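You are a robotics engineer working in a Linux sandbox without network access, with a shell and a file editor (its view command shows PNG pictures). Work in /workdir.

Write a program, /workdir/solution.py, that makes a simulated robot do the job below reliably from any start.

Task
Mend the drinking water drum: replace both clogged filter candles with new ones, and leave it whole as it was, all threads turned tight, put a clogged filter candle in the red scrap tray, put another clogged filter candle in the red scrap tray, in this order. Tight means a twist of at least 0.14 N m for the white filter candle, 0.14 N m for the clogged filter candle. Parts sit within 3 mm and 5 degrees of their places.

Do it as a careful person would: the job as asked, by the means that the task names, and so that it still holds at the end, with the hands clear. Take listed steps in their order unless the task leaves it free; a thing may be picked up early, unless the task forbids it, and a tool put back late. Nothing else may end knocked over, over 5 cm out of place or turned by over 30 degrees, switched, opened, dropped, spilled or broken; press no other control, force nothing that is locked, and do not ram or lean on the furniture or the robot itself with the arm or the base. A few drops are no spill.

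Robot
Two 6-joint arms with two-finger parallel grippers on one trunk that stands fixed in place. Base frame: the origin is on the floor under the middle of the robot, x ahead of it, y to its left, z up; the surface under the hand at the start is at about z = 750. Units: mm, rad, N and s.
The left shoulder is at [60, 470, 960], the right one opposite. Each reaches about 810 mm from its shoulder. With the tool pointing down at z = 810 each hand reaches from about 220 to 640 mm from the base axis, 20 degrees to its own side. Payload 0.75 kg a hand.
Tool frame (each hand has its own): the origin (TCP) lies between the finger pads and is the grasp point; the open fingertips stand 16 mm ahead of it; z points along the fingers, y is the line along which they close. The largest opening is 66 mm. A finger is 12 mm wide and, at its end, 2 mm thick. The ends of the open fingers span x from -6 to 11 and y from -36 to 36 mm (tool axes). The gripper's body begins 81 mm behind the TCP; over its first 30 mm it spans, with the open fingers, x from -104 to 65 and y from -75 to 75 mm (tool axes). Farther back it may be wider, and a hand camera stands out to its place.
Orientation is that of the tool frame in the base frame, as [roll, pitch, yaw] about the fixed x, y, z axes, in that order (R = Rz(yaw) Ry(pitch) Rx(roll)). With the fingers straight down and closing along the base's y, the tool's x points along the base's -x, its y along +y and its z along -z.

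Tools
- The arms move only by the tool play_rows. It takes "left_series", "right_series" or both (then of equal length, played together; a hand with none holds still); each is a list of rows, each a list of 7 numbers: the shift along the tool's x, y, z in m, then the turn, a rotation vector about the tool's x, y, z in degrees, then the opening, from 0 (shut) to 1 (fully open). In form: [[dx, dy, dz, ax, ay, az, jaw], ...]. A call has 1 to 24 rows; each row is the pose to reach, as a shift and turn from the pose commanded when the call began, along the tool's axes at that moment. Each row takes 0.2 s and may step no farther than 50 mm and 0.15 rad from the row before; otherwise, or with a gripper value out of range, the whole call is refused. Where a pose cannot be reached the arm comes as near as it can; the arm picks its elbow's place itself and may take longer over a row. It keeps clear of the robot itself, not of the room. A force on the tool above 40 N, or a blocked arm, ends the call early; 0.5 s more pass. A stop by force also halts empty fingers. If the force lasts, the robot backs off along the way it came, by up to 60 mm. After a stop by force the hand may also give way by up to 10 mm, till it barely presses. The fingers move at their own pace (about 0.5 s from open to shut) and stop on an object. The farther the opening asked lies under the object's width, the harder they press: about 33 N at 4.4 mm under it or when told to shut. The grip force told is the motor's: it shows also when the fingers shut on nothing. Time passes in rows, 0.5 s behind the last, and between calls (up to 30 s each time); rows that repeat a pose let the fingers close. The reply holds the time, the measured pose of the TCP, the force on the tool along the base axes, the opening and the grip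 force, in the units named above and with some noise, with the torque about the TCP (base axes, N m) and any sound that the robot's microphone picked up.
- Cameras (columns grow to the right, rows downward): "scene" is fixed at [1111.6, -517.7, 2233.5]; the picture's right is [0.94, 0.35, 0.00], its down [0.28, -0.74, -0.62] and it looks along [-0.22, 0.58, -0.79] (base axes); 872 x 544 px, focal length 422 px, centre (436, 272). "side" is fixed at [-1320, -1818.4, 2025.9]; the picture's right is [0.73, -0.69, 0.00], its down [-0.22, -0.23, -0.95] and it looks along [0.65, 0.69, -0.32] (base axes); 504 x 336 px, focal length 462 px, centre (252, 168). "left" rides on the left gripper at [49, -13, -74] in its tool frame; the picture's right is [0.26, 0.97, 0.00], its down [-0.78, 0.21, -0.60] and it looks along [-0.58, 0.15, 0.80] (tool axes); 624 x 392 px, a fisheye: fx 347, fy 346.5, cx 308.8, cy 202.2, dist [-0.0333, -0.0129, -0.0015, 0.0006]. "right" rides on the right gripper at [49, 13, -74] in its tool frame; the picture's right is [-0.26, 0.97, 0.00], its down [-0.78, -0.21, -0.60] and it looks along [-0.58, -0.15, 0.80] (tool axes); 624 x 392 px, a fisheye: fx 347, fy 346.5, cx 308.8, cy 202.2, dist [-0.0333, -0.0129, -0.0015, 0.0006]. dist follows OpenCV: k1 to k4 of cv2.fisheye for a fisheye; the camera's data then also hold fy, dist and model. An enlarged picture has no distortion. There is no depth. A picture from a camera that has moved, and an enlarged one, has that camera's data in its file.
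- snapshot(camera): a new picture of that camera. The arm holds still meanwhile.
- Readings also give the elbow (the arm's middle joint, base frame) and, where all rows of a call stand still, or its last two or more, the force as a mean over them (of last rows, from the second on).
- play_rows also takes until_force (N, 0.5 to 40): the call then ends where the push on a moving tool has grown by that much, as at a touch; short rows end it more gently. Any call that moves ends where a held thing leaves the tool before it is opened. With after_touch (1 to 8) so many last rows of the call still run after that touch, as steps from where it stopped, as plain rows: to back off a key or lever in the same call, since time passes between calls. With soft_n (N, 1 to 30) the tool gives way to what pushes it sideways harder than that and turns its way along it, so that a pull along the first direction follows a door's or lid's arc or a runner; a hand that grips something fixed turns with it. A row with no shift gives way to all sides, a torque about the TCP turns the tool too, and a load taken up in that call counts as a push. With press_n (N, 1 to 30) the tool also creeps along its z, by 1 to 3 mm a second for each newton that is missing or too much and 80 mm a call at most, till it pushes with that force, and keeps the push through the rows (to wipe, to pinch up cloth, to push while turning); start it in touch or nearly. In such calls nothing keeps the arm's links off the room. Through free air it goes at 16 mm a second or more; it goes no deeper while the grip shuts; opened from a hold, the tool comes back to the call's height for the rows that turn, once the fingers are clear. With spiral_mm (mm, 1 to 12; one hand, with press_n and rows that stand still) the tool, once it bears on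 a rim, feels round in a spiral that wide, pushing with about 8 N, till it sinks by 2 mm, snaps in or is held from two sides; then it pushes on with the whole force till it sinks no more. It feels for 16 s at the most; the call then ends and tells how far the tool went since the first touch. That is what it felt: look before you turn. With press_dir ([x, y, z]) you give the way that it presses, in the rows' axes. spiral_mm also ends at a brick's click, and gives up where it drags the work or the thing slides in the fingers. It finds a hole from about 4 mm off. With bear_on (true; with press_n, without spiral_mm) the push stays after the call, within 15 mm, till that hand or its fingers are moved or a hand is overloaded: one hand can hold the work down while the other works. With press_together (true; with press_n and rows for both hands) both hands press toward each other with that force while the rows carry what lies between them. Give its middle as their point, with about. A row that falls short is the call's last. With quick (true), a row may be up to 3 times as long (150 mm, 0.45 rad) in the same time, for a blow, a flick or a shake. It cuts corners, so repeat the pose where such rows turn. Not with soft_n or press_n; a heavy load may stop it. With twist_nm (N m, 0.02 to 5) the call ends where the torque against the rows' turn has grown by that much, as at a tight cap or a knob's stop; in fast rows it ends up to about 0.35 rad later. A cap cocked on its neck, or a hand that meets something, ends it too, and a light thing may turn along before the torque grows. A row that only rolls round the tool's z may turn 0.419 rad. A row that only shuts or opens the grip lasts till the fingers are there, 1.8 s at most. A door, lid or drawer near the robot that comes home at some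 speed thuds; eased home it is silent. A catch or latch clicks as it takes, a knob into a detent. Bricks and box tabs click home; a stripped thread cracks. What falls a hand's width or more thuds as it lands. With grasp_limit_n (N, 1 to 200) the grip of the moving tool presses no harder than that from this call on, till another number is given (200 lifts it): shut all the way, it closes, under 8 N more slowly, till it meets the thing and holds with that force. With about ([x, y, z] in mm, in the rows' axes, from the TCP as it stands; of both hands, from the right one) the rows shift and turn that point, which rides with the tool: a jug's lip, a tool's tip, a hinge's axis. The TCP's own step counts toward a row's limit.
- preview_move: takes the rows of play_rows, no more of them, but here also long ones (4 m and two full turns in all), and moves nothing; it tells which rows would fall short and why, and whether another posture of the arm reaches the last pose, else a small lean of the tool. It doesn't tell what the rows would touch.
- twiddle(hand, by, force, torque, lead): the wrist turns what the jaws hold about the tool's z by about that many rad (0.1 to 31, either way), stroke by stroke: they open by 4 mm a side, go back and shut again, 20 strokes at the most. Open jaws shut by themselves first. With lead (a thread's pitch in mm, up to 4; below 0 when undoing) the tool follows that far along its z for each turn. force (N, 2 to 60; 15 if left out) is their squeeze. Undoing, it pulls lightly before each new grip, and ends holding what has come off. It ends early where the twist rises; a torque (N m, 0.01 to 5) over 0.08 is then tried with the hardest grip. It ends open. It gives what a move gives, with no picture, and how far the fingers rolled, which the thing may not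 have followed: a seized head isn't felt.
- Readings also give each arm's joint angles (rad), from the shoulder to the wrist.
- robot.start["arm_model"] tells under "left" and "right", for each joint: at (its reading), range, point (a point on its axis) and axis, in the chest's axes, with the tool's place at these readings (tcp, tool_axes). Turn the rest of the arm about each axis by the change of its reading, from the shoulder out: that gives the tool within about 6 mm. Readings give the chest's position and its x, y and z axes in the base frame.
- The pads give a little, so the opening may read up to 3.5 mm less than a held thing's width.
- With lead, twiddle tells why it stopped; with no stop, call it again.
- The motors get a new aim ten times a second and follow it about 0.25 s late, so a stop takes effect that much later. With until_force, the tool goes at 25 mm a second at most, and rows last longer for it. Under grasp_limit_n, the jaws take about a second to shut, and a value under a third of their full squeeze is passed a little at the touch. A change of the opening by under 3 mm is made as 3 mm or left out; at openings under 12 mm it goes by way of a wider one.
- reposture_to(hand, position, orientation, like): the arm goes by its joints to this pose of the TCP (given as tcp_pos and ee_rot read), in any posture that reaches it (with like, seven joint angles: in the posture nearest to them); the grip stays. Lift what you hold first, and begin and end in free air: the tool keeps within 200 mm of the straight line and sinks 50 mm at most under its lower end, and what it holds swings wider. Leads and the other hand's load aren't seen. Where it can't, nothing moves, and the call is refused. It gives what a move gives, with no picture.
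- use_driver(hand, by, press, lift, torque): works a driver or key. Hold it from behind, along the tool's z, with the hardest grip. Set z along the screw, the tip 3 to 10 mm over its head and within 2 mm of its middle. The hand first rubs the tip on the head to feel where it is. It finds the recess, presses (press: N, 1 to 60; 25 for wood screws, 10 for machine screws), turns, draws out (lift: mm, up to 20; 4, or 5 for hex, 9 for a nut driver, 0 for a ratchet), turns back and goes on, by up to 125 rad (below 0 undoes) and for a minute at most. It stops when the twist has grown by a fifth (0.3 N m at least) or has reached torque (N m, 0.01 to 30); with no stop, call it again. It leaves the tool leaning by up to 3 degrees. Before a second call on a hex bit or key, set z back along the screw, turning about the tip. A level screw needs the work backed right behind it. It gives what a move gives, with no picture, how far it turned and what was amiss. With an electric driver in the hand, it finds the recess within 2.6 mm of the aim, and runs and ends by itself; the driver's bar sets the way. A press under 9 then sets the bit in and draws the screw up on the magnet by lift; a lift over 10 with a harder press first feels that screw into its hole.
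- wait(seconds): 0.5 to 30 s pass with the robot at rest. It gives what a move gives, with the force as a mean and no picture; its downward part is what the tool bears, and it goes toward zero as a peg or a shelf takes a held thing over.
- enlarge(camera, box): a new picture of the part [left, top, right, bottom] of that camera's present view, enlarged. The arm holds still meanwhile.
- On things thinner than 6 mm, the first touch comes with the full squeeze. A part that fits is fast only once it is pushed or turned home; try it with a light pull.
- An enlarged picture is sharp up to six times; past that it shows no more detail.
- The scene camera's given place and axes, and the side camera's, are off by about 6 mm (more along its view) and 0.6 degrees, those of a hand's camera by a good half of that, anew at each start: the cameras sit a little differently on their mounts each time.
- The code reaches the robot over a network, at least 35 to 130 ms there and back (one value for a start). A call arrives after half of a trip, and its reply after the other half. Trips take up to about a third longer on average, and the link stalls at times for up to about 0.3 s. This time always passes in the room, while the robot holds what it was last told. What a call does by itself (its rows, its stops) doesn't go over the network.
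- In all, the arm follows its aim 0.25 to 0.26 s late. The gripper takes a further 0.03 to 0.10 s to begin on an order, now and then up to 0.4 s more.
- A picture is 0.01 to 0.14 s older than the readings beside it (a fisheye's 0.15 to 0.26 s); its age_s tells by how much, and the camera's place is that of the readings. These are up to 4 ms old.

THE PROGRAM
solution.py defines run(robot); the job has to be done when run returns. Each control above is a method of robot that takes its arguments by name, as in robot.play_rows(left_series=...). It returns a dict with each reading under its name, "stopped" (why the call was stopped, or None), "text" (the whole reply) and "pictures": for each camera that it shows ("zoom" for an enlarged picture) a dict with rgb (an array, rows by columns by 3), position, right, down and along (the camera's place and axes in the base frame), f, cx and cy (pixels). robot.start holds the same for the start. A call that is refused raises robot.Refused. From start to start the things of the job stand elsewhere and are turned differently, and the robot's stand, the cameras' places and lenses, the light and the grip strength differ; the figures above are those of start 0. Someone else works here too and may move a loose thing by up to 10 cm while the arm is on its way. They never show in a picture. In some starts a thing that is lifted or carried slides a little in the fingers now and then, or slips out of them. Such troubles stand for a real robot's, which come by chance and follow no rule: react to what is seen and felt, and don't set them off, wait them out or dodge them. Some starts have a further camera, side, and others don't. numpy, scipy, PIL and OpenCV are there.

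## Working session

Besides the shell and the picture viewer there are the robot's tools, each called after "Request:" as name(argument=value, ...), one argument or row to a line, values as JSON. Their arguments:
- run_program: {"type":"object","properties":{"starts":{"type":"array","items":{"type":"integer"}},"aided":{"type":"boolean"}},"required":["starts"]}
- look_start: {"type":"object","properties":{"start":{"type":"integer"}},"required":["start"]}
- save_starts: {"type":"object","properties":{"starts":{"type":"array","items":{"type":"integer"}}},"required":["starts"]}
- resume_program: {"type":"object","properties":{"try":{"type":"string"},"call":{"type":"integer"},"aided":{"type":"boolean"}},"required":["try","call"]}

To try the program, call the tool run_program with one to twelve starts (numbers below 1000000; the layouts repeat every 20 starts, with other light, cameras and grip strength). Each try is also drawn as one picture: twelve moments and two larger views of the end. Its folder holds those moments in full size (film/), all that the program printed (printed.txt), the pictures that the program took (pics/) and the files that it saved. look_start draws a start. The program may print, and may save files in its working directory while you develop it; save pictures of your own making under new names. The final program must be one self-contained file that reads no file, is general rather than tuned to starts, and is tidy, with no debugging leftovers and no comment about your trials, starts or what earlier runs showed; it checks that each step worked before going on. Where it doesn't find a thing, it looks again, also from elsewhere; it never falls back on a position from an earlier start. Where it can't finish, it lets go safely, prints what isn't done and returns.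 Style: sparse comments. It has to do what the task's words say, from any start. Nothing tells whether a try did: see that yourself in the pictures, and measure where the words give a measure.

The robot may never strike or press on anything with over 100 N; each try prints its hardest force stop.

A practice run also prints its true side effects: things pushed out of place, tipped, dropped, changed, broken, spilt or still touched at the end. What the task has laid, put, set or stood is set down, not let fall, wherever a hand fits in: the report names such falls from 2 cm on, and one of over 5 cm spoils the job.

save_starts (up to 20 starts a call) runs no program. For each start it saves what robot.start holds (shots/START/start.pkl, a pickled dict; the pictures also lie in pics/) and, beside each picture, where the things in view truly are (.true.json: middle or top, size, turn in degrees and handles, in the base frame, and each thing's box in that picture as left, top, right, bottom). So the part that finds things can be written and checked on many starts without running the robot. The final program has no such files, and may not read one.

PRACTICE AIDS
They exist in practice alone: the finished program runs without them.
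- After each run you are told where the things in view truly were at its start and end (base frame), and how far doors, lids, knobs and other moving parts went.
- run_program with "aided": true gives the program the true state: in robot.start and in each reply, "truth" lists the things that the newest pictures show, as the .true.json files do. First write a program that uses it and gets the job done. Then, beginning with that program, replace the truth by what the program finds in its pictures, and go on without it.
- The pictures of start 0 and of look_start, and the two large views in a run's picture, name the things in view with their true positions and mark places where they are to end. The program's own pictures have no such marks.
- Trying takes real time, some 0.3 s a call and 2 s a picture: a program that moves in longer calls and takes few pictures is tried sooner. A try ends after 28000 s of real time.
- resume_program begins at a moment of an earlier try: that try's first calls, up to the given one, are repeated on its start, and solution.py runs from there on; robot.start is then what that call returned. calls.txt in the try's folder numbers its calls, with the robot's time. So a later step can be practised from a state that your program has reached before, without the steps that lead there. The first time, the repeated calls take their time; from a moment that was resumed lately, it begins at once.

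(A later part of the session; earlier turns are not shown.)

```bash
cd /workdir && cat src/job.py
```

```text
class Hands(Bench):
    """Taking, passing and laying down. The left hand takes a candle by its top, the right one by its side."""

    AJAR = 0.87
    TOP = pose(23 * Z)

    @staticmethod
    def grip(depth, slant, spin=0, roll=0):
        return pose(depth * Z, rot(rad(spin) * Z) @ rot(rad(slant) * Y) @ rot(rad(roll) * Z))

    @staticmethod
    def approach(grasp, far=75, near=45):
        return [backed(grasp, far), backed(grasp, near), grasp]

    def close_on(self, arm, thing, q, poses, jaw=1.0):
        """Closes in on a thing with a look from each of two poses, and shuts the fingers at the third."""
        far, near, grasp = (inv(thing.T) @ T for T in poses[:3])
        if arm.jaw != jaw:
            arm.grip(jaw)
        self.go(arm, q)
        self.see(arm, thing)
        if norm(gap(poses[2], thing.T @ grasp) * [1, 1, 1, 120, 120, 120]) > 32:
            raise Trouble(f'the {thing.name} has moved')
        if norm(gap(arm.T, thing.T @ far)[:3]) > 12:
            arm.move(thing.T @ far)
        for _ in range(3):
            if norm(gap(arm.T, thing.T @ near)[:3]) < 4.5:
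                break
            arm.move(thing.T @ near, step=15, within=3)
            self.see(arm, thing)
        arm.move(thing.T @ grasp, step=10, within=1.5)
        arm.grip(0.0)
        if abs(arm.width - thing.GRIP) > 5:
            raise Trouble(f'the {arm.side} hand has no proper grip')

    def hold(self, arm, thing):
        if isinstance(thing, Candle):
            toward = thing.T[:3, :2].T @ (arm.T[:3, 0] + arm.T[:3, 2])
            thing.T = thing.T @ pose(R=rot(bearing(toward) * Z))
        arm.held, arm.hold = thing, inv(arm.T) @ thing.T

    def release(self, arm, jaws=(AJAR,), distance=70):
        """Opens the fingers, by stages if need be, and draws them back."""
        arm.press(0)
        self.placed()
        arm.held = None
        for jaw in jaws:
            arm.grip(max(jaw, arm.jaw))
        ways = (backed(arm.T, d) for d in np.linspace(distance, 42, 3))
        clear = [T for T in ways if arm.chain.stretch(T) > 3 and arm.line(T, 25)]
        if clear:
            arm.move(clear[0], step=10)

    def lower(self, arm, place, within=2.5):
        arm.move(shifted(place @ inv(arm.hold), 14 * Z), step=15, within=within)
        arm.move(shifted(place @ inv(arm.hold), -4 * Z), step=4, touch=True)

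    def pick_up(self, arm, candle):
        """Takes a candle by its side."""
        slants, options = ((0, 72), (0.3, 84), (0.4, 66), (0.8, 60)), []
        for spin, (cost, slant) in itertools.product(range(0, 360, 8), slants):
            grasp = candle.T @ self.grip(72 if candle.new else 68, slant, spin)
            if abs(grasp[2, 1]) < 0.55 and grasp[2, 2] < 0.1:
                options.append((cost + 3 * abs(grasp[2, 1]), self.approach(grasp) + [shifted(grasp, 60 * Z)]))
        self.close_on(arm, candle, *self.choose(arm, options, [candle]))
        self.hold(arm, candle)
        arm.move(shifted(arm.T, 60 * Z), step=10, within=15)

    def fish_out(self, arm, candle):
        """Takes a candle from a tight spot, by whichever grip leaves the hand the most room."""
        drum, hand = self.drum, arm.shape(self.AJAR)
        inside = norm((candle.middle - drum.p)[:2]) < drum.BORE
        lift = (150 if inside else 60) * Z

        def way(grip):
            grasp = backed(candle.T @ self.grip(*grip), 9 * (grip[1] > 50))
            near = backed(grasp, 34)
            return [shifted(near, 0.65 * lift), shifted(near, 30 * Z), near, grasp, shifted(grasp, lift)]

        def room(T):
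            if inside:
                return drum.distance(apply(inv(drum.T) @ T, hand), wall=400).min()
            return self.distances(apply(T, hand), [candle]).min()

        def cost(grip):
            poses = way(grip)
            slope = 1 + poses[0][2, 2]
            if slope > 0.3 or arm.chain.stretch(poses[-1]) < 8 or arm.solve(poses[0], 0.1) is None:
                return np.inf
            depth, slant, _, roll = grip
            awkward = abs(depth - 62) * (slant > 50) / 25 + abs(np.sin(rad(roll))) * 8 + 4 * slope
            return awkward + 0.6 * max(10 - min(room(T) for T in poses[2:4]), 0)

        # The bounds of depth, slant, spin and roll: by the side either way round, and by the top.
        kinds = [((22, 55, -200, roll - 12), (94, 125, 200, roll + 12)) for roll in (0, 180)]
        kinds += [((23, -33, -200, 0), (23, 33, 200, 0))] * (arm is self.left)
        options = [(cost(grip), way(grip)) for kind in kinds for grip in search(cost, *kind, self.dice)]
        options = [(total, poses) for total, poses in options if total < 12]
        q, poses = self.choose(arm, options, self.things + self.furniture)
        arm.grip(self.AJAR)
        self.go(arm, q)
        arm.move(poses[1], step=12, within=4)
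        self.close_on(arm, candle, arm.q, poses[1:], self.AJAR)
        self.hold(arm, candle)
        arm.move(shifted(arm.T, lift), step=8, within=15)

    def passable(self, arm):
        """Looks whether a hand holds its candle so that the other one can take it."""
        self.track(arm.look(), arm.held)
        flipped, _, upright, depth = inv(arm.hold)[2]
        return upright > 0.75 if arm is self.left else -0.3 < upright < 0.68 and flipped < 0 and 56 < depth < 90

    def hand_over(self, giver, taker):
        candle, best = giver.held, (np.inf, None, None)
        if taker is self.left:
            grips = [(abs(lean) / 3, self.grip(23, lean)) for lean in (0, -5, 5, -10, 10)]
        else:
            grips = [((slant + depth - 128) / 4, self.grip(depth, slant))
                     for slant, depth in itertools.product((60, 68, 84, 100), (68, 76))]
        places = itertools.product((110, 150, 200), (15, 55), (170, 210, 250, 290), (30, 45), (-60, -85))
        for z, x, y, lean, azimuth in places:
            T = Candle.at(apply(self.board, (x, y, z)), rad(azimuth), rad(lean))
            offered, cost = T @ inv(giver.hold), z / 80 + self.whim()
            if cost < best[0]:
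                extra, q = self.rate(giver, [offered, backed(offered, 70)], [taker])
                cost += extra
            if cost < best[0]:
                cost += self.rate(taker, self.approach(T @ grips[0][1]), [giver])[0]
                best = min(best, (cost, q, offered), key=lambda b: b[0])
        if best[1] is None:
            raise OutOfReach('the hands cannot meet')
        self.park(taker)
        self.go(giver, best[1])
        giver.press(0)
        if not self.passable(giver):
            raise Trouble(f'the {candle.name} has slid in the fingers')
        options = [(cost, self.approach(candle.T @ grip)) for cost, grip in grips]
        self.close_on(taker, candle, *self.choose(taker, options, [candle], least=-11))
        self.placed()
        self.hold(taker, candle)
        giver.held = None
        self.release(giver)
        self.park(giver)

    def fetch(self, arm, candle):
        """Gets a loose candle into a hand, wherever it is."""
        for take, picker in itertools.product((self.pick_up, self.fish_out), (self.right, self.left)):
            if not self.holder(candle):
                with contextlib.suppress(OutOfReach):
                    take(picker, candle)
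        holder = self.holder(candle)
        if not holder:
            raise OutOfReach(f'neither hand can take the {candle.name}')
        if self.left in (arm, holder) and not self.passable(holder):
            self.lay(holder, self.lane())
            self.pick_up(self.right, candle)
        if arm.held is not candle:
            self.hand_over(self.other(arm), arm)

    def lane(self):
        """Places for a lying candle between tray and drum, with their costs; the first leaves room for a second."""
        taken = any(isinstance(t, Candle) and not t.new and not self.holder(t) for t in self.things)
        places = []
        for x, y, turn in itertools.product(range(-5, 151, 15), range(150, 321, 15), (0, -0.35, -0.7, 0.35)):
            p = apply(self.board, (x, y, 25))
            cost = norm((x - 80, y - 190)) / 50 if taken else norm((x - 70, y - 300)) / 25 + max(245 - y, 0) / 6
            cost += max(80 - self.tray.distance(apply(inv(self.tray.T), [p]))[0], 0) / 8
            if self.left.held is None or norm((p - self.right.chain.shoulder)[:2]) < 670:
                places.append((cost + abs(turn), Candle.at(p, self.right.azimuth(p) + turn, np.pi / 2)))
        return places

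    def lay(self, arm, places, tray=None):
        """Lays the held candle at the best of some (cost, pose), on the board or in a tray."""
        candle, options = arm.held, []
        self.track(arm.look(), candle)
        for (cost, place), spin in itertools.product(places, (0, -0.25, 0.25)):
            if np.min(self.distances(apply(place, candle.BALLS[:, :3])) - candle.BALLS[:, 3]) > 8:
                T = place @ pose(R=rot(spin * Z)) @ inv(arm.hold)
                options.append((cost + 2 * abs(spin), [shifted(T, 85 * Z), T, backed(T, 70)]))
        q, poses = self.choose(arm, options)
        place = poses[1] @ arm.hold
        self.go(arm, q)
        self.track(arm.look(), candle)
        if tray and arm.hidden(tray, arm.T) < 0.7:
            place = inv(tray.resting()) @ place
            self.see(arm, tray)
            place = tray.resting() @ place
        self.lower(arm, place)
        self.release(arm, (0.78, 0.78, self.AJAR if tray else 1.0))
        candle.T, candle.fallen = place, False
        self.see(arm, candle)


class Job(Hands):
    ROLL, TIGHT = 2.95, 0.39
    TURNED = loose(5, 0.5, 1.5, 6)

    def __init__(self, robot):
        super().__init__(robot)
        self.closed, self.home = None, None

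    def carry_lid(self, places):
        """Takes the lid by its knob, brings it over the best of some (cost, pose), and returns that pose."""
        arm, lid, options = self.left, self.lid, []

        def high(T, grip):
            return shifted(T, (BOARD + self.drum.HEIGHT + 32 - T[2, 3]) * Z) @ grip

        if arm.held:
            self.placed()
            grips = [(0, inv(arm.hold))]
        else:
            lid.T, grips = lid.resting(), []
            knob = apply(lid.T, 37 * Z)
            for lean, swing in itertools.product((16, 24, 32, 40), (0, -0.25, 0.25)):
                grasp = backed(pose(knob, downward(arm.azimuth(knob) + swing, rad(lean))), 9)
                grips.append((abs(lean - 24) / 20 + abs(swing), inv(lid.T) @ grasp))
        for (cost, place), (extra, grip) in itertools.product(places, grips):
            taking = [] if arm.held else self.approach(lid.T @ grip, 75, 35)
            options.append((cost + extra, taking + [high(lid.T, grip), high(place, grip), place @ grip]))
        q, poses = self.choose(arm, options, [lid])
        place = poses[-1] @ (arm.hold if arm.held else inv(poses[2]) @ lid.T)
        if not arm.held:
            self.close_on(arm, lid, q, poses)
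            self.hold(arm, lid)
        arm.move(high(lid.T, inv(arm.hold)), step=15, within=6)
        self.see(arm, lid)
        arm.move(high(place, inv(arm.hold)))
        self.see(arm, lid)
        return place

    def open_drum(self):
        arm, lid = self.left, self.lid
        if lid.lost:
            self.seek(lid)
        if arm.held or lid.p[2] > BOARD + 75:
            if self.home is None and not arm.held:
                self.drum.T = pose((*lid.middle[:2], BOARD), self.drum.T[:3, :3])
            places = []
            for x, y in itertools.product(range(30, 391, 20), range(230, 671, 20)):
                place = pose(apply(self.board, (x, y, 0)), lid.resting()[:3, :3])
                column = np.vstack([apply(place, lid.BALLS[:, :3] + z * Z) for z in (0, 40, 150)])
                away = norm(place[:3, 3] - self.drum.p)
                if 248 < away < 300 and self.distances(column, [lid]).min() > 28:
                    places.append((away / 30 + 3 * (y < 450), place))
            place = self.carry_lid(places)
            self.lower(arm, place)
            self.release(arm)
            lid.T = place
            self.see(arm, lid)

    def find_sockets(self):
        """Sees how the drum is turned; socket 0 becomes the farther one."""
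        drum = self.drum
        self.seek(drum, distance=260)
        if drum.T[:3, 0] @ (drum.p - self.left.chain.shoulder) > 0:
            drum.T = drum.T @ pose(R=rot(np.pi * Z))
        self.home = drum.resting()
        self.closed = inv(self.home) @ pose((*self.home[:2, 3], self.lid.LEVELS[1]), self.lid.resting()[:3, :3])

    def find_drum(self):
        """Seeks the drum anew; where someone has moved it, that is its place from now on."""
        if self.left.held:
            self.fetch(self.right, self.left.held)
        before = self.drum.resting()
        self.seek(self.drum, distance=260)
        shift = gap(before, self.drum.resting())[:3]
        if norm(shift) > 30:
            self.home = shifted(self.home, shift)

    def astray(self, goal, shift, turn):
        off = gap(self.drum.resting(), goal)
        return norm(off[:3]) > shift or abs(off[5]) > turn

    def slide(self, goal):
        """Slides the drum over the board by one of its candles, which may ease that one's thread."""
        arm, drum, options = self.left, self.drum, []
        if arm.held:
            self.fetch(self.right, arm.held)
        drum.T = drum.resting()
        for (candle, seat), lean in itertools.product(drum.parts(), rad([0, 12, 24])):
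            p = apply(drum.T @ seat, self.TOP[:3, 3])
            grasp = pose(p, downward(arm.azimuth(p), lean))
            if arm.chain.stretch(goal @ inv(drum.T) @ grasp) > 6:
                options.append((3 * lean + 20 * (candle.undone > 1) + 5 * candle.new, self.approach(grasp)))
        self.close_on(arm, drum, *self.choose(arm, options))
        candle = min(drum.parts(), key=lambda part: norm(gap(drum.T @ part[1], arm.T)[:2]))[0]
        candle.undone = max(candle.undone, 0.5 * candle.new)
        arm.move(goal @ inv(drum.resting()) @ arm.T, step=4, within=2.5)
        drum.T = goal
        self.release(arm)
        self.see(arm, drum, spread=self.TURNED)

    def bring_near(self, k):
        """Keeps the drum as near to its place as the reach for a socket allows."""
        arm, drum = self.left, self.drum
        if drum.lost:
            self.find_drum()
        above = shifted(drum.seat(k) @ self.TOP, 45 * Z)
        lack = 18 - arm.chain.stretch(self.home @ above)
        goal = shifted(self.home, -1.05 * lack * (lack > 4) * heading(arm.azimuth(apply(self.home, above[:3, 3]))))
        if arm.chain.stretch(drum.resting() @ above) < 9 or self.astray(goal, 25, 0.28):
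            self.slide(goal)

    def way_in(self, k, grip, heights, rolls):
        """Plans the way down to a socket by two heights, leaning about the candle's tip where the arm is short."""
        arm, drum, options = self.left, self.drum, []
        drum.T = drum.resting()
        tip = apply(drum.T @ drum.seat(k), Candle.LENGTH * Z)

        def tool(height, roll, lean=0.0):
            axes = downward(arm.azimuth(tip), lean, -roll - arm.offset[5])
            return backed(pose(tip + height * Z, axes), Candle.LENGTH) @ grip

        for roll in rolls:
            cost = sum(4 * arm.hidden(drum, tool(height, roll)) for height in heights)
            options += [(cost + 2 * lean, [tool(heights[0], roll, lean), tool(heights[1], roll), tool(0, roll)])
                        for lean in rad([0, 6, 12, 18, 24])]
        return self.choose(arm, options)

    def grip_socket(self, k, way):
        """Grips a socket's candle with room for the wrist to roll one way; tells whether the grip is a new one."""
        arm, height = self.left, 80
        if arm.jaw == 0:
            if way * arm.raw[5] < self.ROLL - 0.4:
                return False
            self.release(arm, distance=46)
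            arm.roll(-way * self.ROLL)
            height = 44
        self.bring_near(k)
        self.close_on(arm, self.drum, *self.way_in(k, self.TOP, (height, 44), [-way * self.ROLL]))
        return True

    def turn(self, k, angle, force=6, **options):
        """Unscrews a socket's candle by an angle, leaning on it; tells whether no twist stopped it."""
        arm, candle = self.left, self.drum.candles[k]
        way, goal = np.sign(angle), candle.undone + angle
        while way * (goal - candle.undone) > 0.08:
            self.grip_socket(k, way)
            arm.press(force)
            before = arm.raw[5]
            ran = arm.roll(np.clip(arm.command[5] + goal - candle.undone, -self.ROLL, self.ROLL), touch=True, **options)
            candle.undone += arm.raw[5] - before
            if not ran or abs(arm.raw[5] - arm.command[5]) > 0.06:
                return False
        return True

    def loosen(self, k):
        """Breaks a thread's hold while leaning on it, so that the drum does not turn along."""
        arm, drum = self.left, self.drum
        self.grip_socket(k, 1)
        for force in (14, 22, 28):
            before, roll, undone = drum.T, arm.command[5], drum.candles[k].undone
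            self.turn(k, 0.22, force, step=0.06)
            self.see(arm, drum, spread=self.TURNED)
            if abs(gap(before, drum.T)[5]) < 0.1:
                return self.turn(k, 1.3, force, step=0.15)
            arm.roll(roll, step=0.06, touch=True)
            drum.T, drum.candles[k].undone = before, undone
        raise Trouble('the drum turns along with the candle')

    def detach(self, k):
        candle = self.drum.candles[k]
        candle.T, candle.lost = self.drum.T @ self.drum.seat(k), False
        self.drum.candles[k] = None
        self.things.append(candle)

    def attach(self, k, candle):
        self.left.held, self.drum.candles[k] = None, candle
        self.things.remove(candle)

    def gauge(self, k, candle):
        """How far a candle's tip is beside and above its seat."""
        tip = apply(inv(self.drum.T @ self.drum.seat(k)) @ candle.T, candle.LENGTH * Z)
        return norm(tip[:2]), candle.LENGTH - tip[2]

    def take_out(self, k):
        arm, drum, candle = self.left, self.drum, self.drum.candles[k]
        if not candle:
            return
        if candle.undone > candle.THREAD - 0.5:
            # A thread that has only just caught lets go only after it has been turned in a little.
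            candle.undone = candle.THREAD
            self.grip_socket(k, 0.5)
        elif candle.undone < 1 or candle.new:
            self.loosen(k)
        if not self.turn(k, candle.THREAD - 1.2 - candle.undone):
            raise Trouble(f'the {candle.name} does not turn')
        self.turn(k, 3.8, step=0.15, twist_nm=0.32)
        self.detach(k)
        self.hold(arm, candle)
        low = arm.T
        arm.move(shifted(low, 20 * Z), step=5, touch=True)
        if not self.track(arm.look(), drum) or norm(gap(drum.T, drum.resting()) * [0, 0, 1, 120, 120, 0]) > 5:
            arm.move(shifted(low, -2 * Z), step=5, touch=True)
            self.attach(k, candle)
            raise Trouble(f'the {candle.name} is not free of its thread')
        arm.move(self.way_in(k, inv(arm.hold), (155, 22), [arm.raw[5]])[1][0], step=15)

    def fetch(self, arm, candle):
        """Also gets a candle that has fallen back into a socket."""
        drum = self.drum
        if candle.lost:
            self.track(self.seek(candle).view, drum)
            for k in (0, 1):
                if not drum.candles[k] and self.gauge(k, candle)[0] < 8 and candle.T[2, 2] < -0.995:
                    self.attach(k, candle)
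                    candle.undone = candle.THREAD
        if candle in drum.candles:
            self.take_out(drum.candles.index(candle))
        super().fetch(arm, candle)

    def lay_aside(self, candle):
        self.fetch(self.right, candle)
        self.lay(self.right, self.lane())

    def put_in(self, k):
        """Stands a new candle in a socket."""
        arm, drum, candle = self.left, self.drum, self.new[k]
        self.bring_near(k)
        self.fetch(arm, candle)
        if not self.track(arm.look(), candle) or arm.hold[2, 2] < 0.96:
            self.fetch(self.right, candle)
            self.fetch(arm, candle)
            self.see(arm, candle)
        q, poses = self.way_in(k, inv(arm.hold), (155, 22), np.linspace(-1, 2.6, 10))
        above, hover = (inv(drum.T) @ T @ arm.hold for T in poses[:2])
        self.go(arm, q)
        self.see(arm, drum, candle)
        arm.move(drum.T @ above @ inv(arm.hold), within=8)
        for _ in range(6):
            for within in (2.5, 1.0, 1.0, 1.0):
                arm.move(drum.T @ hover @ inv(arm.hold), 12, within, point=apply(arm.hold, candle.LENGTH * Z))
                self.see(arm, drum, candle)
                if self.gauge(k, candle)[0] < 1.4:
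                    break
            arm.move(shifted(drum.T @ hover @ inv(arm.hold), -19 * Z), step=4, touch=True)
            self.see(arm, drum, candle)
            beside, rise = self.gauge(k, candle)
            if beside < 3 and rise < 8.4:
                self.attach(k, candle)
                candle.undone = candle.THREAD
                if norm(apply(arm.hold, candle.LENGTH * Z)[:2]) > 4:
                    self.release(arm)
                return
        arm.move(poses[0], step=15)
        raise Trouble('the new candle does not find its socket')

    def snug(self, k):
        """Turns a candle on in small steps; tells whether the twist has come up to tight."""
        arm, drum, candle = self.left, self.drum, self.drum.candles[k]
        twists, pressing = [0], False
        while candle.undone > -4:
            if self.grip_socket(k, -1) or not pressing:
                arm.press(14)
                first = drum.T
            step = 0.04 if twists[-1] < 0.2 else 0.012 * (twists[-1] < self.TIGHT)
            pressing = arm.roll(arm.command[5] - step, touch=True)
            candle.undone -= max(step, 0.01)
            twists.append(-arm.twist)
            if min(twists[-2:]) > self.TIGHT:
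                return True
            if len(twists) % 16 == 0:
                self.see(arm, drum, spread=self.TURNED)
                if gap(first, drum.T)[5] < -0.12:
                    if np.median(twists[-5:]) < self.TIGHT - 0.08:
                        raise Trouble('the drum turns along with the candle')
                    return True
        return False

    def fit(self, k):
        """Puts a new candle in and screws it tight; one that does not go home comes out again."""
        arm, drum, candle = self.left, self.drum, self.new[k]
        if candle not in drum.candles:
            self.put_in(k)
        if candle.undone > 1:
            self.turn(k, 0.6 - candle.undone, twist_nm=0.2)
        tight = self.snug(k)
        arm.roll(arm.raw[5])
        self.release(arm)
        self.see(arm, drum, spread=self.TURNED)
        self.detach(k)
        seen = arm.look().track(candle, candle.T, candle.SPREAD)
        candle.T = seen.T
        home = self.gauge(k, candle)[1] < 3.5 if seen.sure else candle.undone < 3
        self.attach(k, candle)
        if not (tight and home):
            self.take_out(k)
            raise Trouble('the new candle does not come tight on its seat')
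        candle.undone = 0.0

    def lid_lean(self):
        """Looks which way the lid leans: toward its low side."""
        self.see(self.left, self.lid, spread=self.HELD)
        return self.lid.T[:3, 2] * (1, 1, 0)

    def close_drum(self):
        arm, lid, drum = self.left, self.lid, self.drum
        self.open_drum()
        self.find_drum()
        if self.astray(self.home, 30, 0.35):
            self.slide(self.home)
        for k, candle in enumerate(self.new):
            if candle.undone:
                self.fit(k)
        place = self.carry_lid([(0, drum.resting() @ self.closed)])
        for _ in range(6):
            self.lower(arm, place, within=0.8)
            lean = self.lid_lean()
            if norm(lean) < rad(1.2):
                break
            place = shifted(place, 1.8 * unit(lean))
        if norm(lean) < rad(3) and lid.p[2] < lid.LEVELS[1] + 6:
            self.release(arm)
        if arm.held or norm(self.lid_lean()) > rad(1.3) or lid.p[2] > lid.LEVELS[1] + 3:
            raise Trouble('the lid does not sit in the drum')
        self.park(arm)

    def in_tray(self, candle):
        inside = abs(apply(inv(self.tray.resting()), candle.middle)) < [*(self.tray.HALF - 15), 48]
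        return inside.all() and not self.holder(candle)

    def scrap(self, candle):
        tray = self.tray
        if tray.lost and self.right.held:
            self.lay_aside(self.right.held)
        if not self.right.held:
            self.seek(tray, distance=260)
        if candle.lost:
            self.seek(candle)
        if candle.fallen and self.in_tray(candle):
            with contextlib.suppress(OutOfReach):
                self.fetch(self.right, candle)
        if not self.in_tray(candle):
            self.fetch(self.right, candle)
            spots = itertools.product((-4, 4), (-51, -43, -35, 0, 35, 43, 51), (0, np.pi), (0, -0.2, 0.2))
            self.lay(self.right, [(abs(abs(y) - 43) / 12 + abs(turn),
                                   tray.resting() @ Candle.at((x, y, tray.FLOOR + 25), end + turn, np.pi / 2))
                                  for x, y, end, turn in spots], tray)
        if not self.in_tray(candle):
            raise Trouble('the clogged candle does not lie in the tray')

    def clear(self):
        for arm in self.arms:
            self.park(arm)

    def recover(self):
        """Frees the empty hands, and takes the full ones off whatever they touch."""
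        empty, full = ([arm for arm in self.arms if bool(arm.held) == loaded] for loaded in (False, True))
        for arm in empty + full + empty:
            with contextlib.suppress(Trouble):
                other = self.other(arm)
                if arm.held and other.distance(arm.balls(arm.q)[0], other.q, False).min() < 45:
                    arm.move(backed(arm.T, 45), step=8)
                elif arm.held:
                    arm.move(shifted(arm.T, 15 * Z), step=8)
                elif arm.jaw == 0 or self.gaps(arm, [arm.q]).min() < 15:
                    self.release(arm)

    def attempt(self, step, *arguments):
        for self.failures in range(7):
            try:
                step(*arguments)
                return True
            except Trouble as trouble:
                print(f'Trouble: {trouble}.')
                self.recover()
        return False

    def let_go(self):
        for arm in self.arms:
            if arm.held is self.lid:
                self.attempt(self.open_drum)
            elif arm.held:
                self.attempt(self.lay_aside, arm.held)
        for arm in self.arms:
            with contextlib.suppress(Trouble):
                if arm.held:
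                    centres, radii = arm.balls(arm.q)
                    arm.move(shifted(arm.T, (BOARD - np.min(centres[:, 2] - radii)) * Z), step=5, touch=True)
                    self.release(arm)
        self.attempt(self.clear)
```

```bash
cd /workdir && cat src/kin.py src/things.py
```

```text
"""Replaces the two clogged filter candles of a water drum, and puts them in the scrap tray.

Things are found by fitting their outlines to the pictures of the hand cameras. The left hand works on the drum,
the right one at the candle holder and the tray. Poses are 4 x 4 matrices in the base frame, in mm and rad.
"""
import contextlib
import itertools

import cv2
import numpy as np
from scipy.ndimage import gaussian_filter1d
from scipy.spatial.transform import Rotation

X, Y, Z = np.eye(3)
norm = np.linalg.norm
rad = np.radians


class Trouble(Exception):
    pass


class OutOfReach(Trouble):
    pass


def unit(v):
    v = np.asarray(v, float)
    return v / (norm(v, axis=-1, keepdims=True) + 1e-12)


def rot(v):
    return cv2.Rodrigues(np.asarray(v, float))[0]


def rotvec(R):
    return Rotation.from_matrix(R[:3, :3]).as_rotvec()


def pose(p=(0, 0, 0), R=np.eye(3)):
    T = np.eye(4)
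    T[:3, :3], T[:3, 3] = R, p
    return T


def inv(T):
    return pose(-T[:3, :3].T @ T[:3, 3], T[:3, :3].T)


def apply(T, points):
    return np.asarray(points, float) @ T[:3, :3].T + T[:3, 3]


def gap(A, B):
    """Shift and turn that take pose A to pose B, in base axes."""
    return np.r_[B[:3, 3] - A[:3, 3], rotvec(B[:3, :3] @ A[:3, :3].T)]


def nudged(T, d):
    return pose(T[:3, 3] + d[:3], rot(d[3:]) @ T[:3, :3])


def shifted(T, d):
    return pose(T[:3, 3] + d, T[:3, :3])


def backed(T, distance):
    return shifted(T, -distance * T[:3, 2])


def heading(angle):
    return np.array([np.cos(angle), np.sin(angle), 0.0])


def bearing(v):
    return np.arctan2(v[1], v[0])


def downward(azimuth, lean=0.0, roll=0.0):
    """Axes with z down, leant out toward the azimuth; at roll 0, x lies on the near side."""
    return rot(azimuth * Z) @ rot((np.pi - lean) * Y) @ rot(roll * Z)


def search(cost, low, high, dice):
    """Some of the cheapest points within bounds, by a random search that narrows."""
    best = sorted(dice.uniform(low, high, (2500, len(low))), key=cost)[:12]
    for spread in (8, 5, 3, 2):
        tries = np.clip(dice.normal(best, spread, (12, *np.shape(best))), low, high)
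        best = sorted([*best, *np.vstack(tries)], key=cost)[:12]
    return best


class Chain:
    """An arm's kinematics: waist, shoulder, elbow and a wrist whose three axes meet."""

    def __init__(self, start, side):
        model = start['arm_model'][side]
        self.live = [i for i, a in enumerate(model['axis']) if norm(a) > 0.5]
        self.limits = np.array(model['range'])[self.live].T
        upright, axes, points = np.eye(4), [], []
        for i in self.live:
            axis, point = unit(model['axis'][i]), np.array(model['point'][i])
            axes.append(upright[:3, :3] @ axis)
            points.append(apply(upright, point))
            turn = rot(-model['at'][i] * axis)
            upright = upright @ pose(point - turn @ point, turn)
        self.sign = np.sign(np.sum(axes, axis=1))
        self.shoulder = points[1] + start['chest position']
        upper = points[2] - points[1]
        self.crank = np.arctan2(upper[0], upper[2])
        self.links = norm(upper), norm(points[4] - points[2]), norm(apply(upright, model['tcp']) - points[4])

    def frames(self, q):
        """Poses of the elbow, the wrist and the tool."""
        a = q * self.sign
        R = rot(a[0] * Z) @ rot((a[1] + self.crank) * Y)
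        elbow = pose(self.shoulder + self.links[0] * R[:, 2], R @ rot((a[2] - self.crank) * Y))
        wrist = elbow @ pose(self.links[1] * Z, rot(a[3] * Z) @ rot(a[4] * Y))
        return elbow, wrist, wrist @ pose(self.links[2] * Z, rot(a[5] * Z))

    def fk(self, q):
        return self.frames(q)[2]

    def stretch(self, T):
        """How many mm the wrist could go farther out."""
        return sum(self.links[:2]) - norm(backed(T, self.links[2])[:3, 3] - self.shoulder)

    def ik(self, T):
        """The posture with the elbow up and the wrist bent down that gives a pose, or None."""
        upper, fore, hand = self.links
        d = backed(T, hand)[:3, 3] - self.shoulder
        span = norm(d)
        if not 100 < span < upper + fore:
            return None
        rise = np.arccos((upper ** 2 + span ** 2 - fore ** 2) / (2 * upper * span))
        bend = np.arccos((span ** 2 - upper ** 2 - fore ** 2) / (2 * upper * fore))
        a = [bearing(d), np.arccos(d[2] / span) - rise - self.crank, bend + self.crank]
        M = (rot(a[0] * Z) @ rot((a[1] + a[2]) * Y)).T @ T[:3, :3]
        a += [bearing(M[:, 2]), np.arccos(np.clip(M[2, 2], -1, 1)), np.arctan2(M[2, 1], -M[2, 0])]
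        return self.sign * a


BOARD = 759.0
PLAIN, BLUE, RED, KNOB, RIM = range(5)


def box_distance(points, low, high):
    d = np.maximum(low - points, points - high)
    return norm(np.maximum(d, 0), axis=1) + np.minimum(d.max(1), 0)


def tube_distance(points, inner, outer, height):
    return box_distance(np.c_[norm(points[:, :2], axis=1), points[:, 2]], (inner or -outer, 0), (outer, height))


def wedge(front, back, layers=2):
    """Layers of points between two rectangles, each given as x from, x to, y from, y to, and z."""
    def span(a, b):
        return np.linspace(a, b, int((b - a) / 8) + 2)

    return np.array([(x, y, z) for *sides, z in np.linspace(front, back, layers)
                     for x in span(*sides[:2]) for y in span(*sides[2:])])


def stroke(points, along, outward, tint):
    """Rows of an outline: a point, the step to the next one, the way outward and the tint inside."""
    return np.c_[points, np.broadcast_to(along, points.shape), np.broadcast_to(outward, points.shape),
                 np.full(len(points), tint)]


def moved(T, outline):
    R = T[:3, :3].T
    return np.c_[apply(T, outline[:, :3]), outline[:, 3:6] @ R, outline[:, 6:9] @ R, outline[:, 9]]


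def ring(z, r, tint=PLAIN, slope=(0, 1)):
    angles = np.linspace(0, 2 * np.pi, 240, endpoint=False)
    out = np.c_[np.cos(angles), np.sin(angles), 0 * angles]
    return stroke(r * out + z * Z, np.cross(Z, out) * r * angles[1], slope[0] * Z + slope[1] * out, tint)


def turned(profile, eye, tint=PLAIN):
    """The outline of a convex turned body with these corners (z, radius), as seen from the eye."""
    corners = np.array([(profile[0][0], 0), *profile, (profile[-1][0], 0)], float)
    normals = unit(np.diff(corners, axis=0)[:, ::-1] * (-1, 1))
    parts = []
    for k, ((z, r), end) in enumerate(zip(corners[1:-1], corners[2:])):
        rim = ring(z, r, tint, normals[k] + normals[k + 1])
        facing = [np.sum(ring(z, r, tint, n)[:, 6:9] * (eye - rim[:, :3]), axis=1) > 0 for n in normals[k:k + 2]]
        parts.append(rim[facing[0] != facing[1]])
        nz, nr = normals[k + 1]
        cosine = (r * nr - nz * (eye[2] - z)) / (nr * norm(eye[:2]) + 1e-9)
        for sign in (1, -1) if abs(cosine) < 1 else ():
            out = heading(bearing(eye) + sign * np.arccos(cosine))
            line = np.linspace(r * out + z * Z, end[1] * out + end[0] * Z, int(norm(end - (z, r))) + 2)
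            parts.append(stroke(line[1:], line[1] - line[0], nr * out + nz * Z, tint))
    return np.vstack(parts)


def behind(points, eye, low, high, radius):
    """Which points an upright cylinder hides."""
    d = eye - points
    a, b = np.sort(np.clip((np.array([[low], [high]]) - points[:, 2]) / (d[:, 2] + 1e-9), 0, 1), axis=0)
    t = np.clip(-np.sum(points[:, :2] * d[:, :2], axis=1) / (np.sum(d[:, :2] ** 2, axis=1) + 1e-9), a, b)
    return (b > a) & (norm(points[:, :2] + t[:, None] * d[:, :2], axis=1) < radius)


def loose(shift, turn, lift=None, spin=None):
    """A spread of so many mm and degrees; along and about the upright they may differ."""
    return np.diag([shift, shift, shift if lift is None else lift, *rad([turn, turn, turn if spin is None else spin])])


class Thing:
    """Its distance, hides and outline work in its own frame T."""

    LEVELS, SPREAD = [BOARD], loose(4, 0.5, 1.5, 2)

    def __init__(self, T):
        self.T, self.lost, self.fallen = T, True, False

    @property
    def p(self):
        return self.T[:3, 3]

    @property
    def middle(self):
        return apply(self.T, self.MIDDLE)

    def hides(self, points, eye):
        return np.zeros(len(points), bool)

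    def resting(self):
        """The nearest pose in which it stands level."""
        height = min(self.LEVELS, key=lambda z: abs(z - self.p[2]))
        return pose((*self.middle[:2], height), rot(bearing(self.T[:3, 0]) * Z))

    def guesses(self, view):
        steps = range(-210, 211, 70)
        return [pose((self.p[0] + x, self.p[1] + y, z), self.resting()[:3, :3])
                for x, y, z in itertools.product(steps, steps, self.LEVELS)]

    def admits(self, fit):
        return True


class Block(Thing):
    def __init__(self, T, low, high):
        self.T, self.lost, self.low, self.high = T, False, low, high

    def distance(self, points):
        return box_distance(points, self.low, self.high)


class Candle(Thing):
    """Its frame lies on its top, with z toward the stem."""

    LENGTH, GRIP, MIDDLE, SPREAD = 127.0, 45.0, 60.0 * Z, loose(3, 2)
    THREAD, PITCH = 8 * np.pi, 1.75
    BODY = [(0.5, 5.0), (2.5, 14.2), (8.4, 20.9), (17.4, 23.5), (101.5, 23.5)]
    COLLAR = [(101.5, 25.9), (114.5, 25.9)]
    CORES = [(2.7, 9, 14.0), (8.6, 18, 20.7), (17.4, 101.5, 23.3), (102, 114, 25.4)]
    BALLS = np.array([(0, 0, 22, 24), (0, 0, 48, 24), (0, 0, 74, 24), (0, 0, 100, 25), (0, 0, 119, 8)])

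    def __init__(self, new):
        super().__init__(np.eye(4))
        self.new, self.name = new, 'new candle' if new else 'clogged candle'
        self.undone = 0.0

    @staticmethod
    def at(middle, azimuth, lean):
        return backed(pose(middle, downward(azimuth, lean)), Candle.MIDDLE[2])

    def distance(self, points):
        return tube_distance(points - 15 * Z, 0, 9.5, self.LENGTH - 30) - 15

    def hides(self, points, eye):
        return np.any([behind(points, eye, *core) for core in self.CORES], axis=0)

    def outline(self, eye):
        body, foot = turned(self.BODY, eye), ring(*self.BODY[-1], BLUE, (-1, -0.01))
        return np.vstack([body[body[:, 2] < 100.5], foot, turned(self.COLLAR, eye, BLUE)])

    def resting(self):
        return self.T

    def guesses(self, view):
        """Poses with the collar at a blue patch: standing or lying, and after a fall also propped up or in the drum."""
        ways = [(24, 0), (24, 90)]
        if self.fallen:
            ways += [(28, 65), (70, 115), (52, 0), (52, 20), (52, 40), (52, 65), (50, 90)]
        drums = [t for t in view.others if isinstance(t, Drum) and not t.lost]
        spots = [(p, lean) for height, lean in ways for p in view.blobs(BLUE, BOARD + height)
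                 if all(drum.distance(apply(inv(drum.T), [p]))[0] > 8 for drum in drums)]
        return [backed(pose(p, downward(a, rad(lean))), 108) for p, lean in spots
                for a in rad(range(0, 360, 15) if lean else [0])]

    def has_colour(self, view, T):
        colours = view.sample(apply(T, np.outer(range(15, 80, 4), Z))[None])[0][0]
        red, _, blue = colours[np.argsort(-colours.sum(1))[:6]].mean(0) + 5
        return (np.log(red / blue) < 0.45) == self.new

    def admits(self, fit):
        rivals = [t.T for t in fit.view.others if isinstance(t, Candle) and t is not self and not t.lost]
        rivals += [t.T @ T for t in fit.view.others if isinstance(t, Drum) and not t.lost for _, T in t.parts()]
        return (self.has_colour(fit.view, fit.T) and fit.share(BLUE) > 0.3
                and all(norm(apply(T, self.MIDDLE) - apply(fit.T, self.MIDDLE)) > 35 for T in rivals))


class Lid(Thing):
    name = 'lid'
    RADIUS, EDGE, GRIP, MIDDLE, LEVELS = 114.0, 11.2, 31.0, 10.0 * Z, [BOARD, BOARD + 150]
    SPREAD = loose(4, 1.5, 2, 2)
    HANDLE = [(31.9, 15.6), (42.4, 15.6), (43.9, 14.0)]
    BALLS = np.c_[ring(8, RADIUS - 8)[::10, :3], np.full(24, 8)]

    def distance(self, points):
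        return np.minimum(tube_distance(points, 0, self.RADIUS, 22), tube_distance(points, 0, 16, 44))

    def hides(self, points, eye):
        return behind(points, eye, 0, self.EDGE - 1, self.RADIUS - 2) | behind(points, eye, 9, 20, 60)

    def outline(self, eye):
        return np.vstack([ring(self.EDGE, self.RADIUS), turned(self.HANDLE, eye, KNOB)])

    def admits(self, fit):
        return fit.share(KNOB) > 0.4


class Drum(Thing):
    name = 'drum'
    RADIUS, BORE, HEIGHT, FLOOR, GRIP, MIDDLE = 113.3, 108.5, 158.0, 26.0, Candle.GRIP, 158.0 * Z

    def __init__(self, T, candles):
        super().__init__(T)
        self.candles = list(candles)

    def seat(self, k):
        """The pose of the candle in a socket; for an empty one, of a candle that is screwed home."""
        candle = self.candles[k]
        rise = np.clip(candle.undone, 0, candle.THREAD) / (2 * np.pi) * candle.PITCH if candle else 0
        return pose((100 * k - 50, 0, 153.5 + rise), downward(0))

    def parts(self):
        return [(candle, self.seat(k)) for k, candle in enumerate(self.candles) if candle]

    def distance(self, points, wall=RADIUS):
        return np.min([tube_distance(points, self.BORE, wall, self.HEIGHT),
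                       tube_distance(points, 0, self.RADIUS, self.FLOOR),
                       *(candle.distance(apply(inv(T), points)) for candle, T in self.parts())], axis=0)

    def hides(self, points, eye):
        d = eye - points
        mouth = points + d * ((self.HEIGHT - points[:, 2]) / d[:, 2])[:, None]
        inside = norm(points[:, :2], axis=1) < self.BORE - 1
        hidden = np.where(inside, (points[:, 2] < self.HEIGHT) & (norm(mouth[:, :2], axis=1) > self.BORE - 1),
                          behind(points, eye, 0, self.HEIGHT - 0.5, self.RADIUS))
        for candle, T in self.parts():
            hidden |= candle.hides(apply(inv(T), points), apply(inv(T), eye))
        return hidden

    def outline(self, eye):
        candles = [moved(T, candle.outline(apply(inv(T), eye))) for candle, T in self.parts()]
        return np.vstack([ring(self.HEIGHT, self.RADIUS, RIM), ring(self.HEIGHT, self.BORE, RIM), *candles])

    def guesses(self, view):
        places = view.scan(self, super().guesses(view))[:2]
        alike = all(self.candles) and self.candles[0].new == self.candles[1].new
        return [T @ pose(R=rot(a * Z)) for T in places for a in rad(np.arange(-84, 90 if alike else 276, 6))]

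    def admits(self, fit):
        return fit.share(PLAIN) > 0.38 and all(candle.has_colour(fit.view, fit.T @ T) for candle, T in self.parts())


class Tray(Thing):
    name = 'red scrap tray'
    HALF, HEIGHT, FLOOR, MIDDLE = np.array([84.4, 108.3]), 55.0, 4.0, 55.0 * Z

    def distance(self, points):
        wall = abs(box_distance(points[:, :2], 2 - self.HALF, self.HALF - 2)) - 2
        return box_distance(np.c_[wall, points[:, 2]], (-200, -200), (0, self.HEIGHT))

    def outline(self, eye):
        parts = []
        for out in (X, Y, -X, -Y):
            along, side = np.cross(Z, out), out * np.r_[self.HALF, 0]
            half = abs(along[:2]) @ self.HALF - 22
            height, outward = (3, out - Z) if (eye - side) @ out > 0 else (self.HEIGHT, out + Z)
            parts.append(stroke(side + height * Z + np.outer(np.arange(-half, half), along), along, outward, RED))
        return np.vstack(parts)

    def guesses(self, view):
        spots = view.blobs(RED, BOARD + 30)[:3]
        return super().guesses(view) + [pose(p - 30 * Z, rot(a * Z)) for p in spots for a in rad(range(-90, 90, 10))]
```

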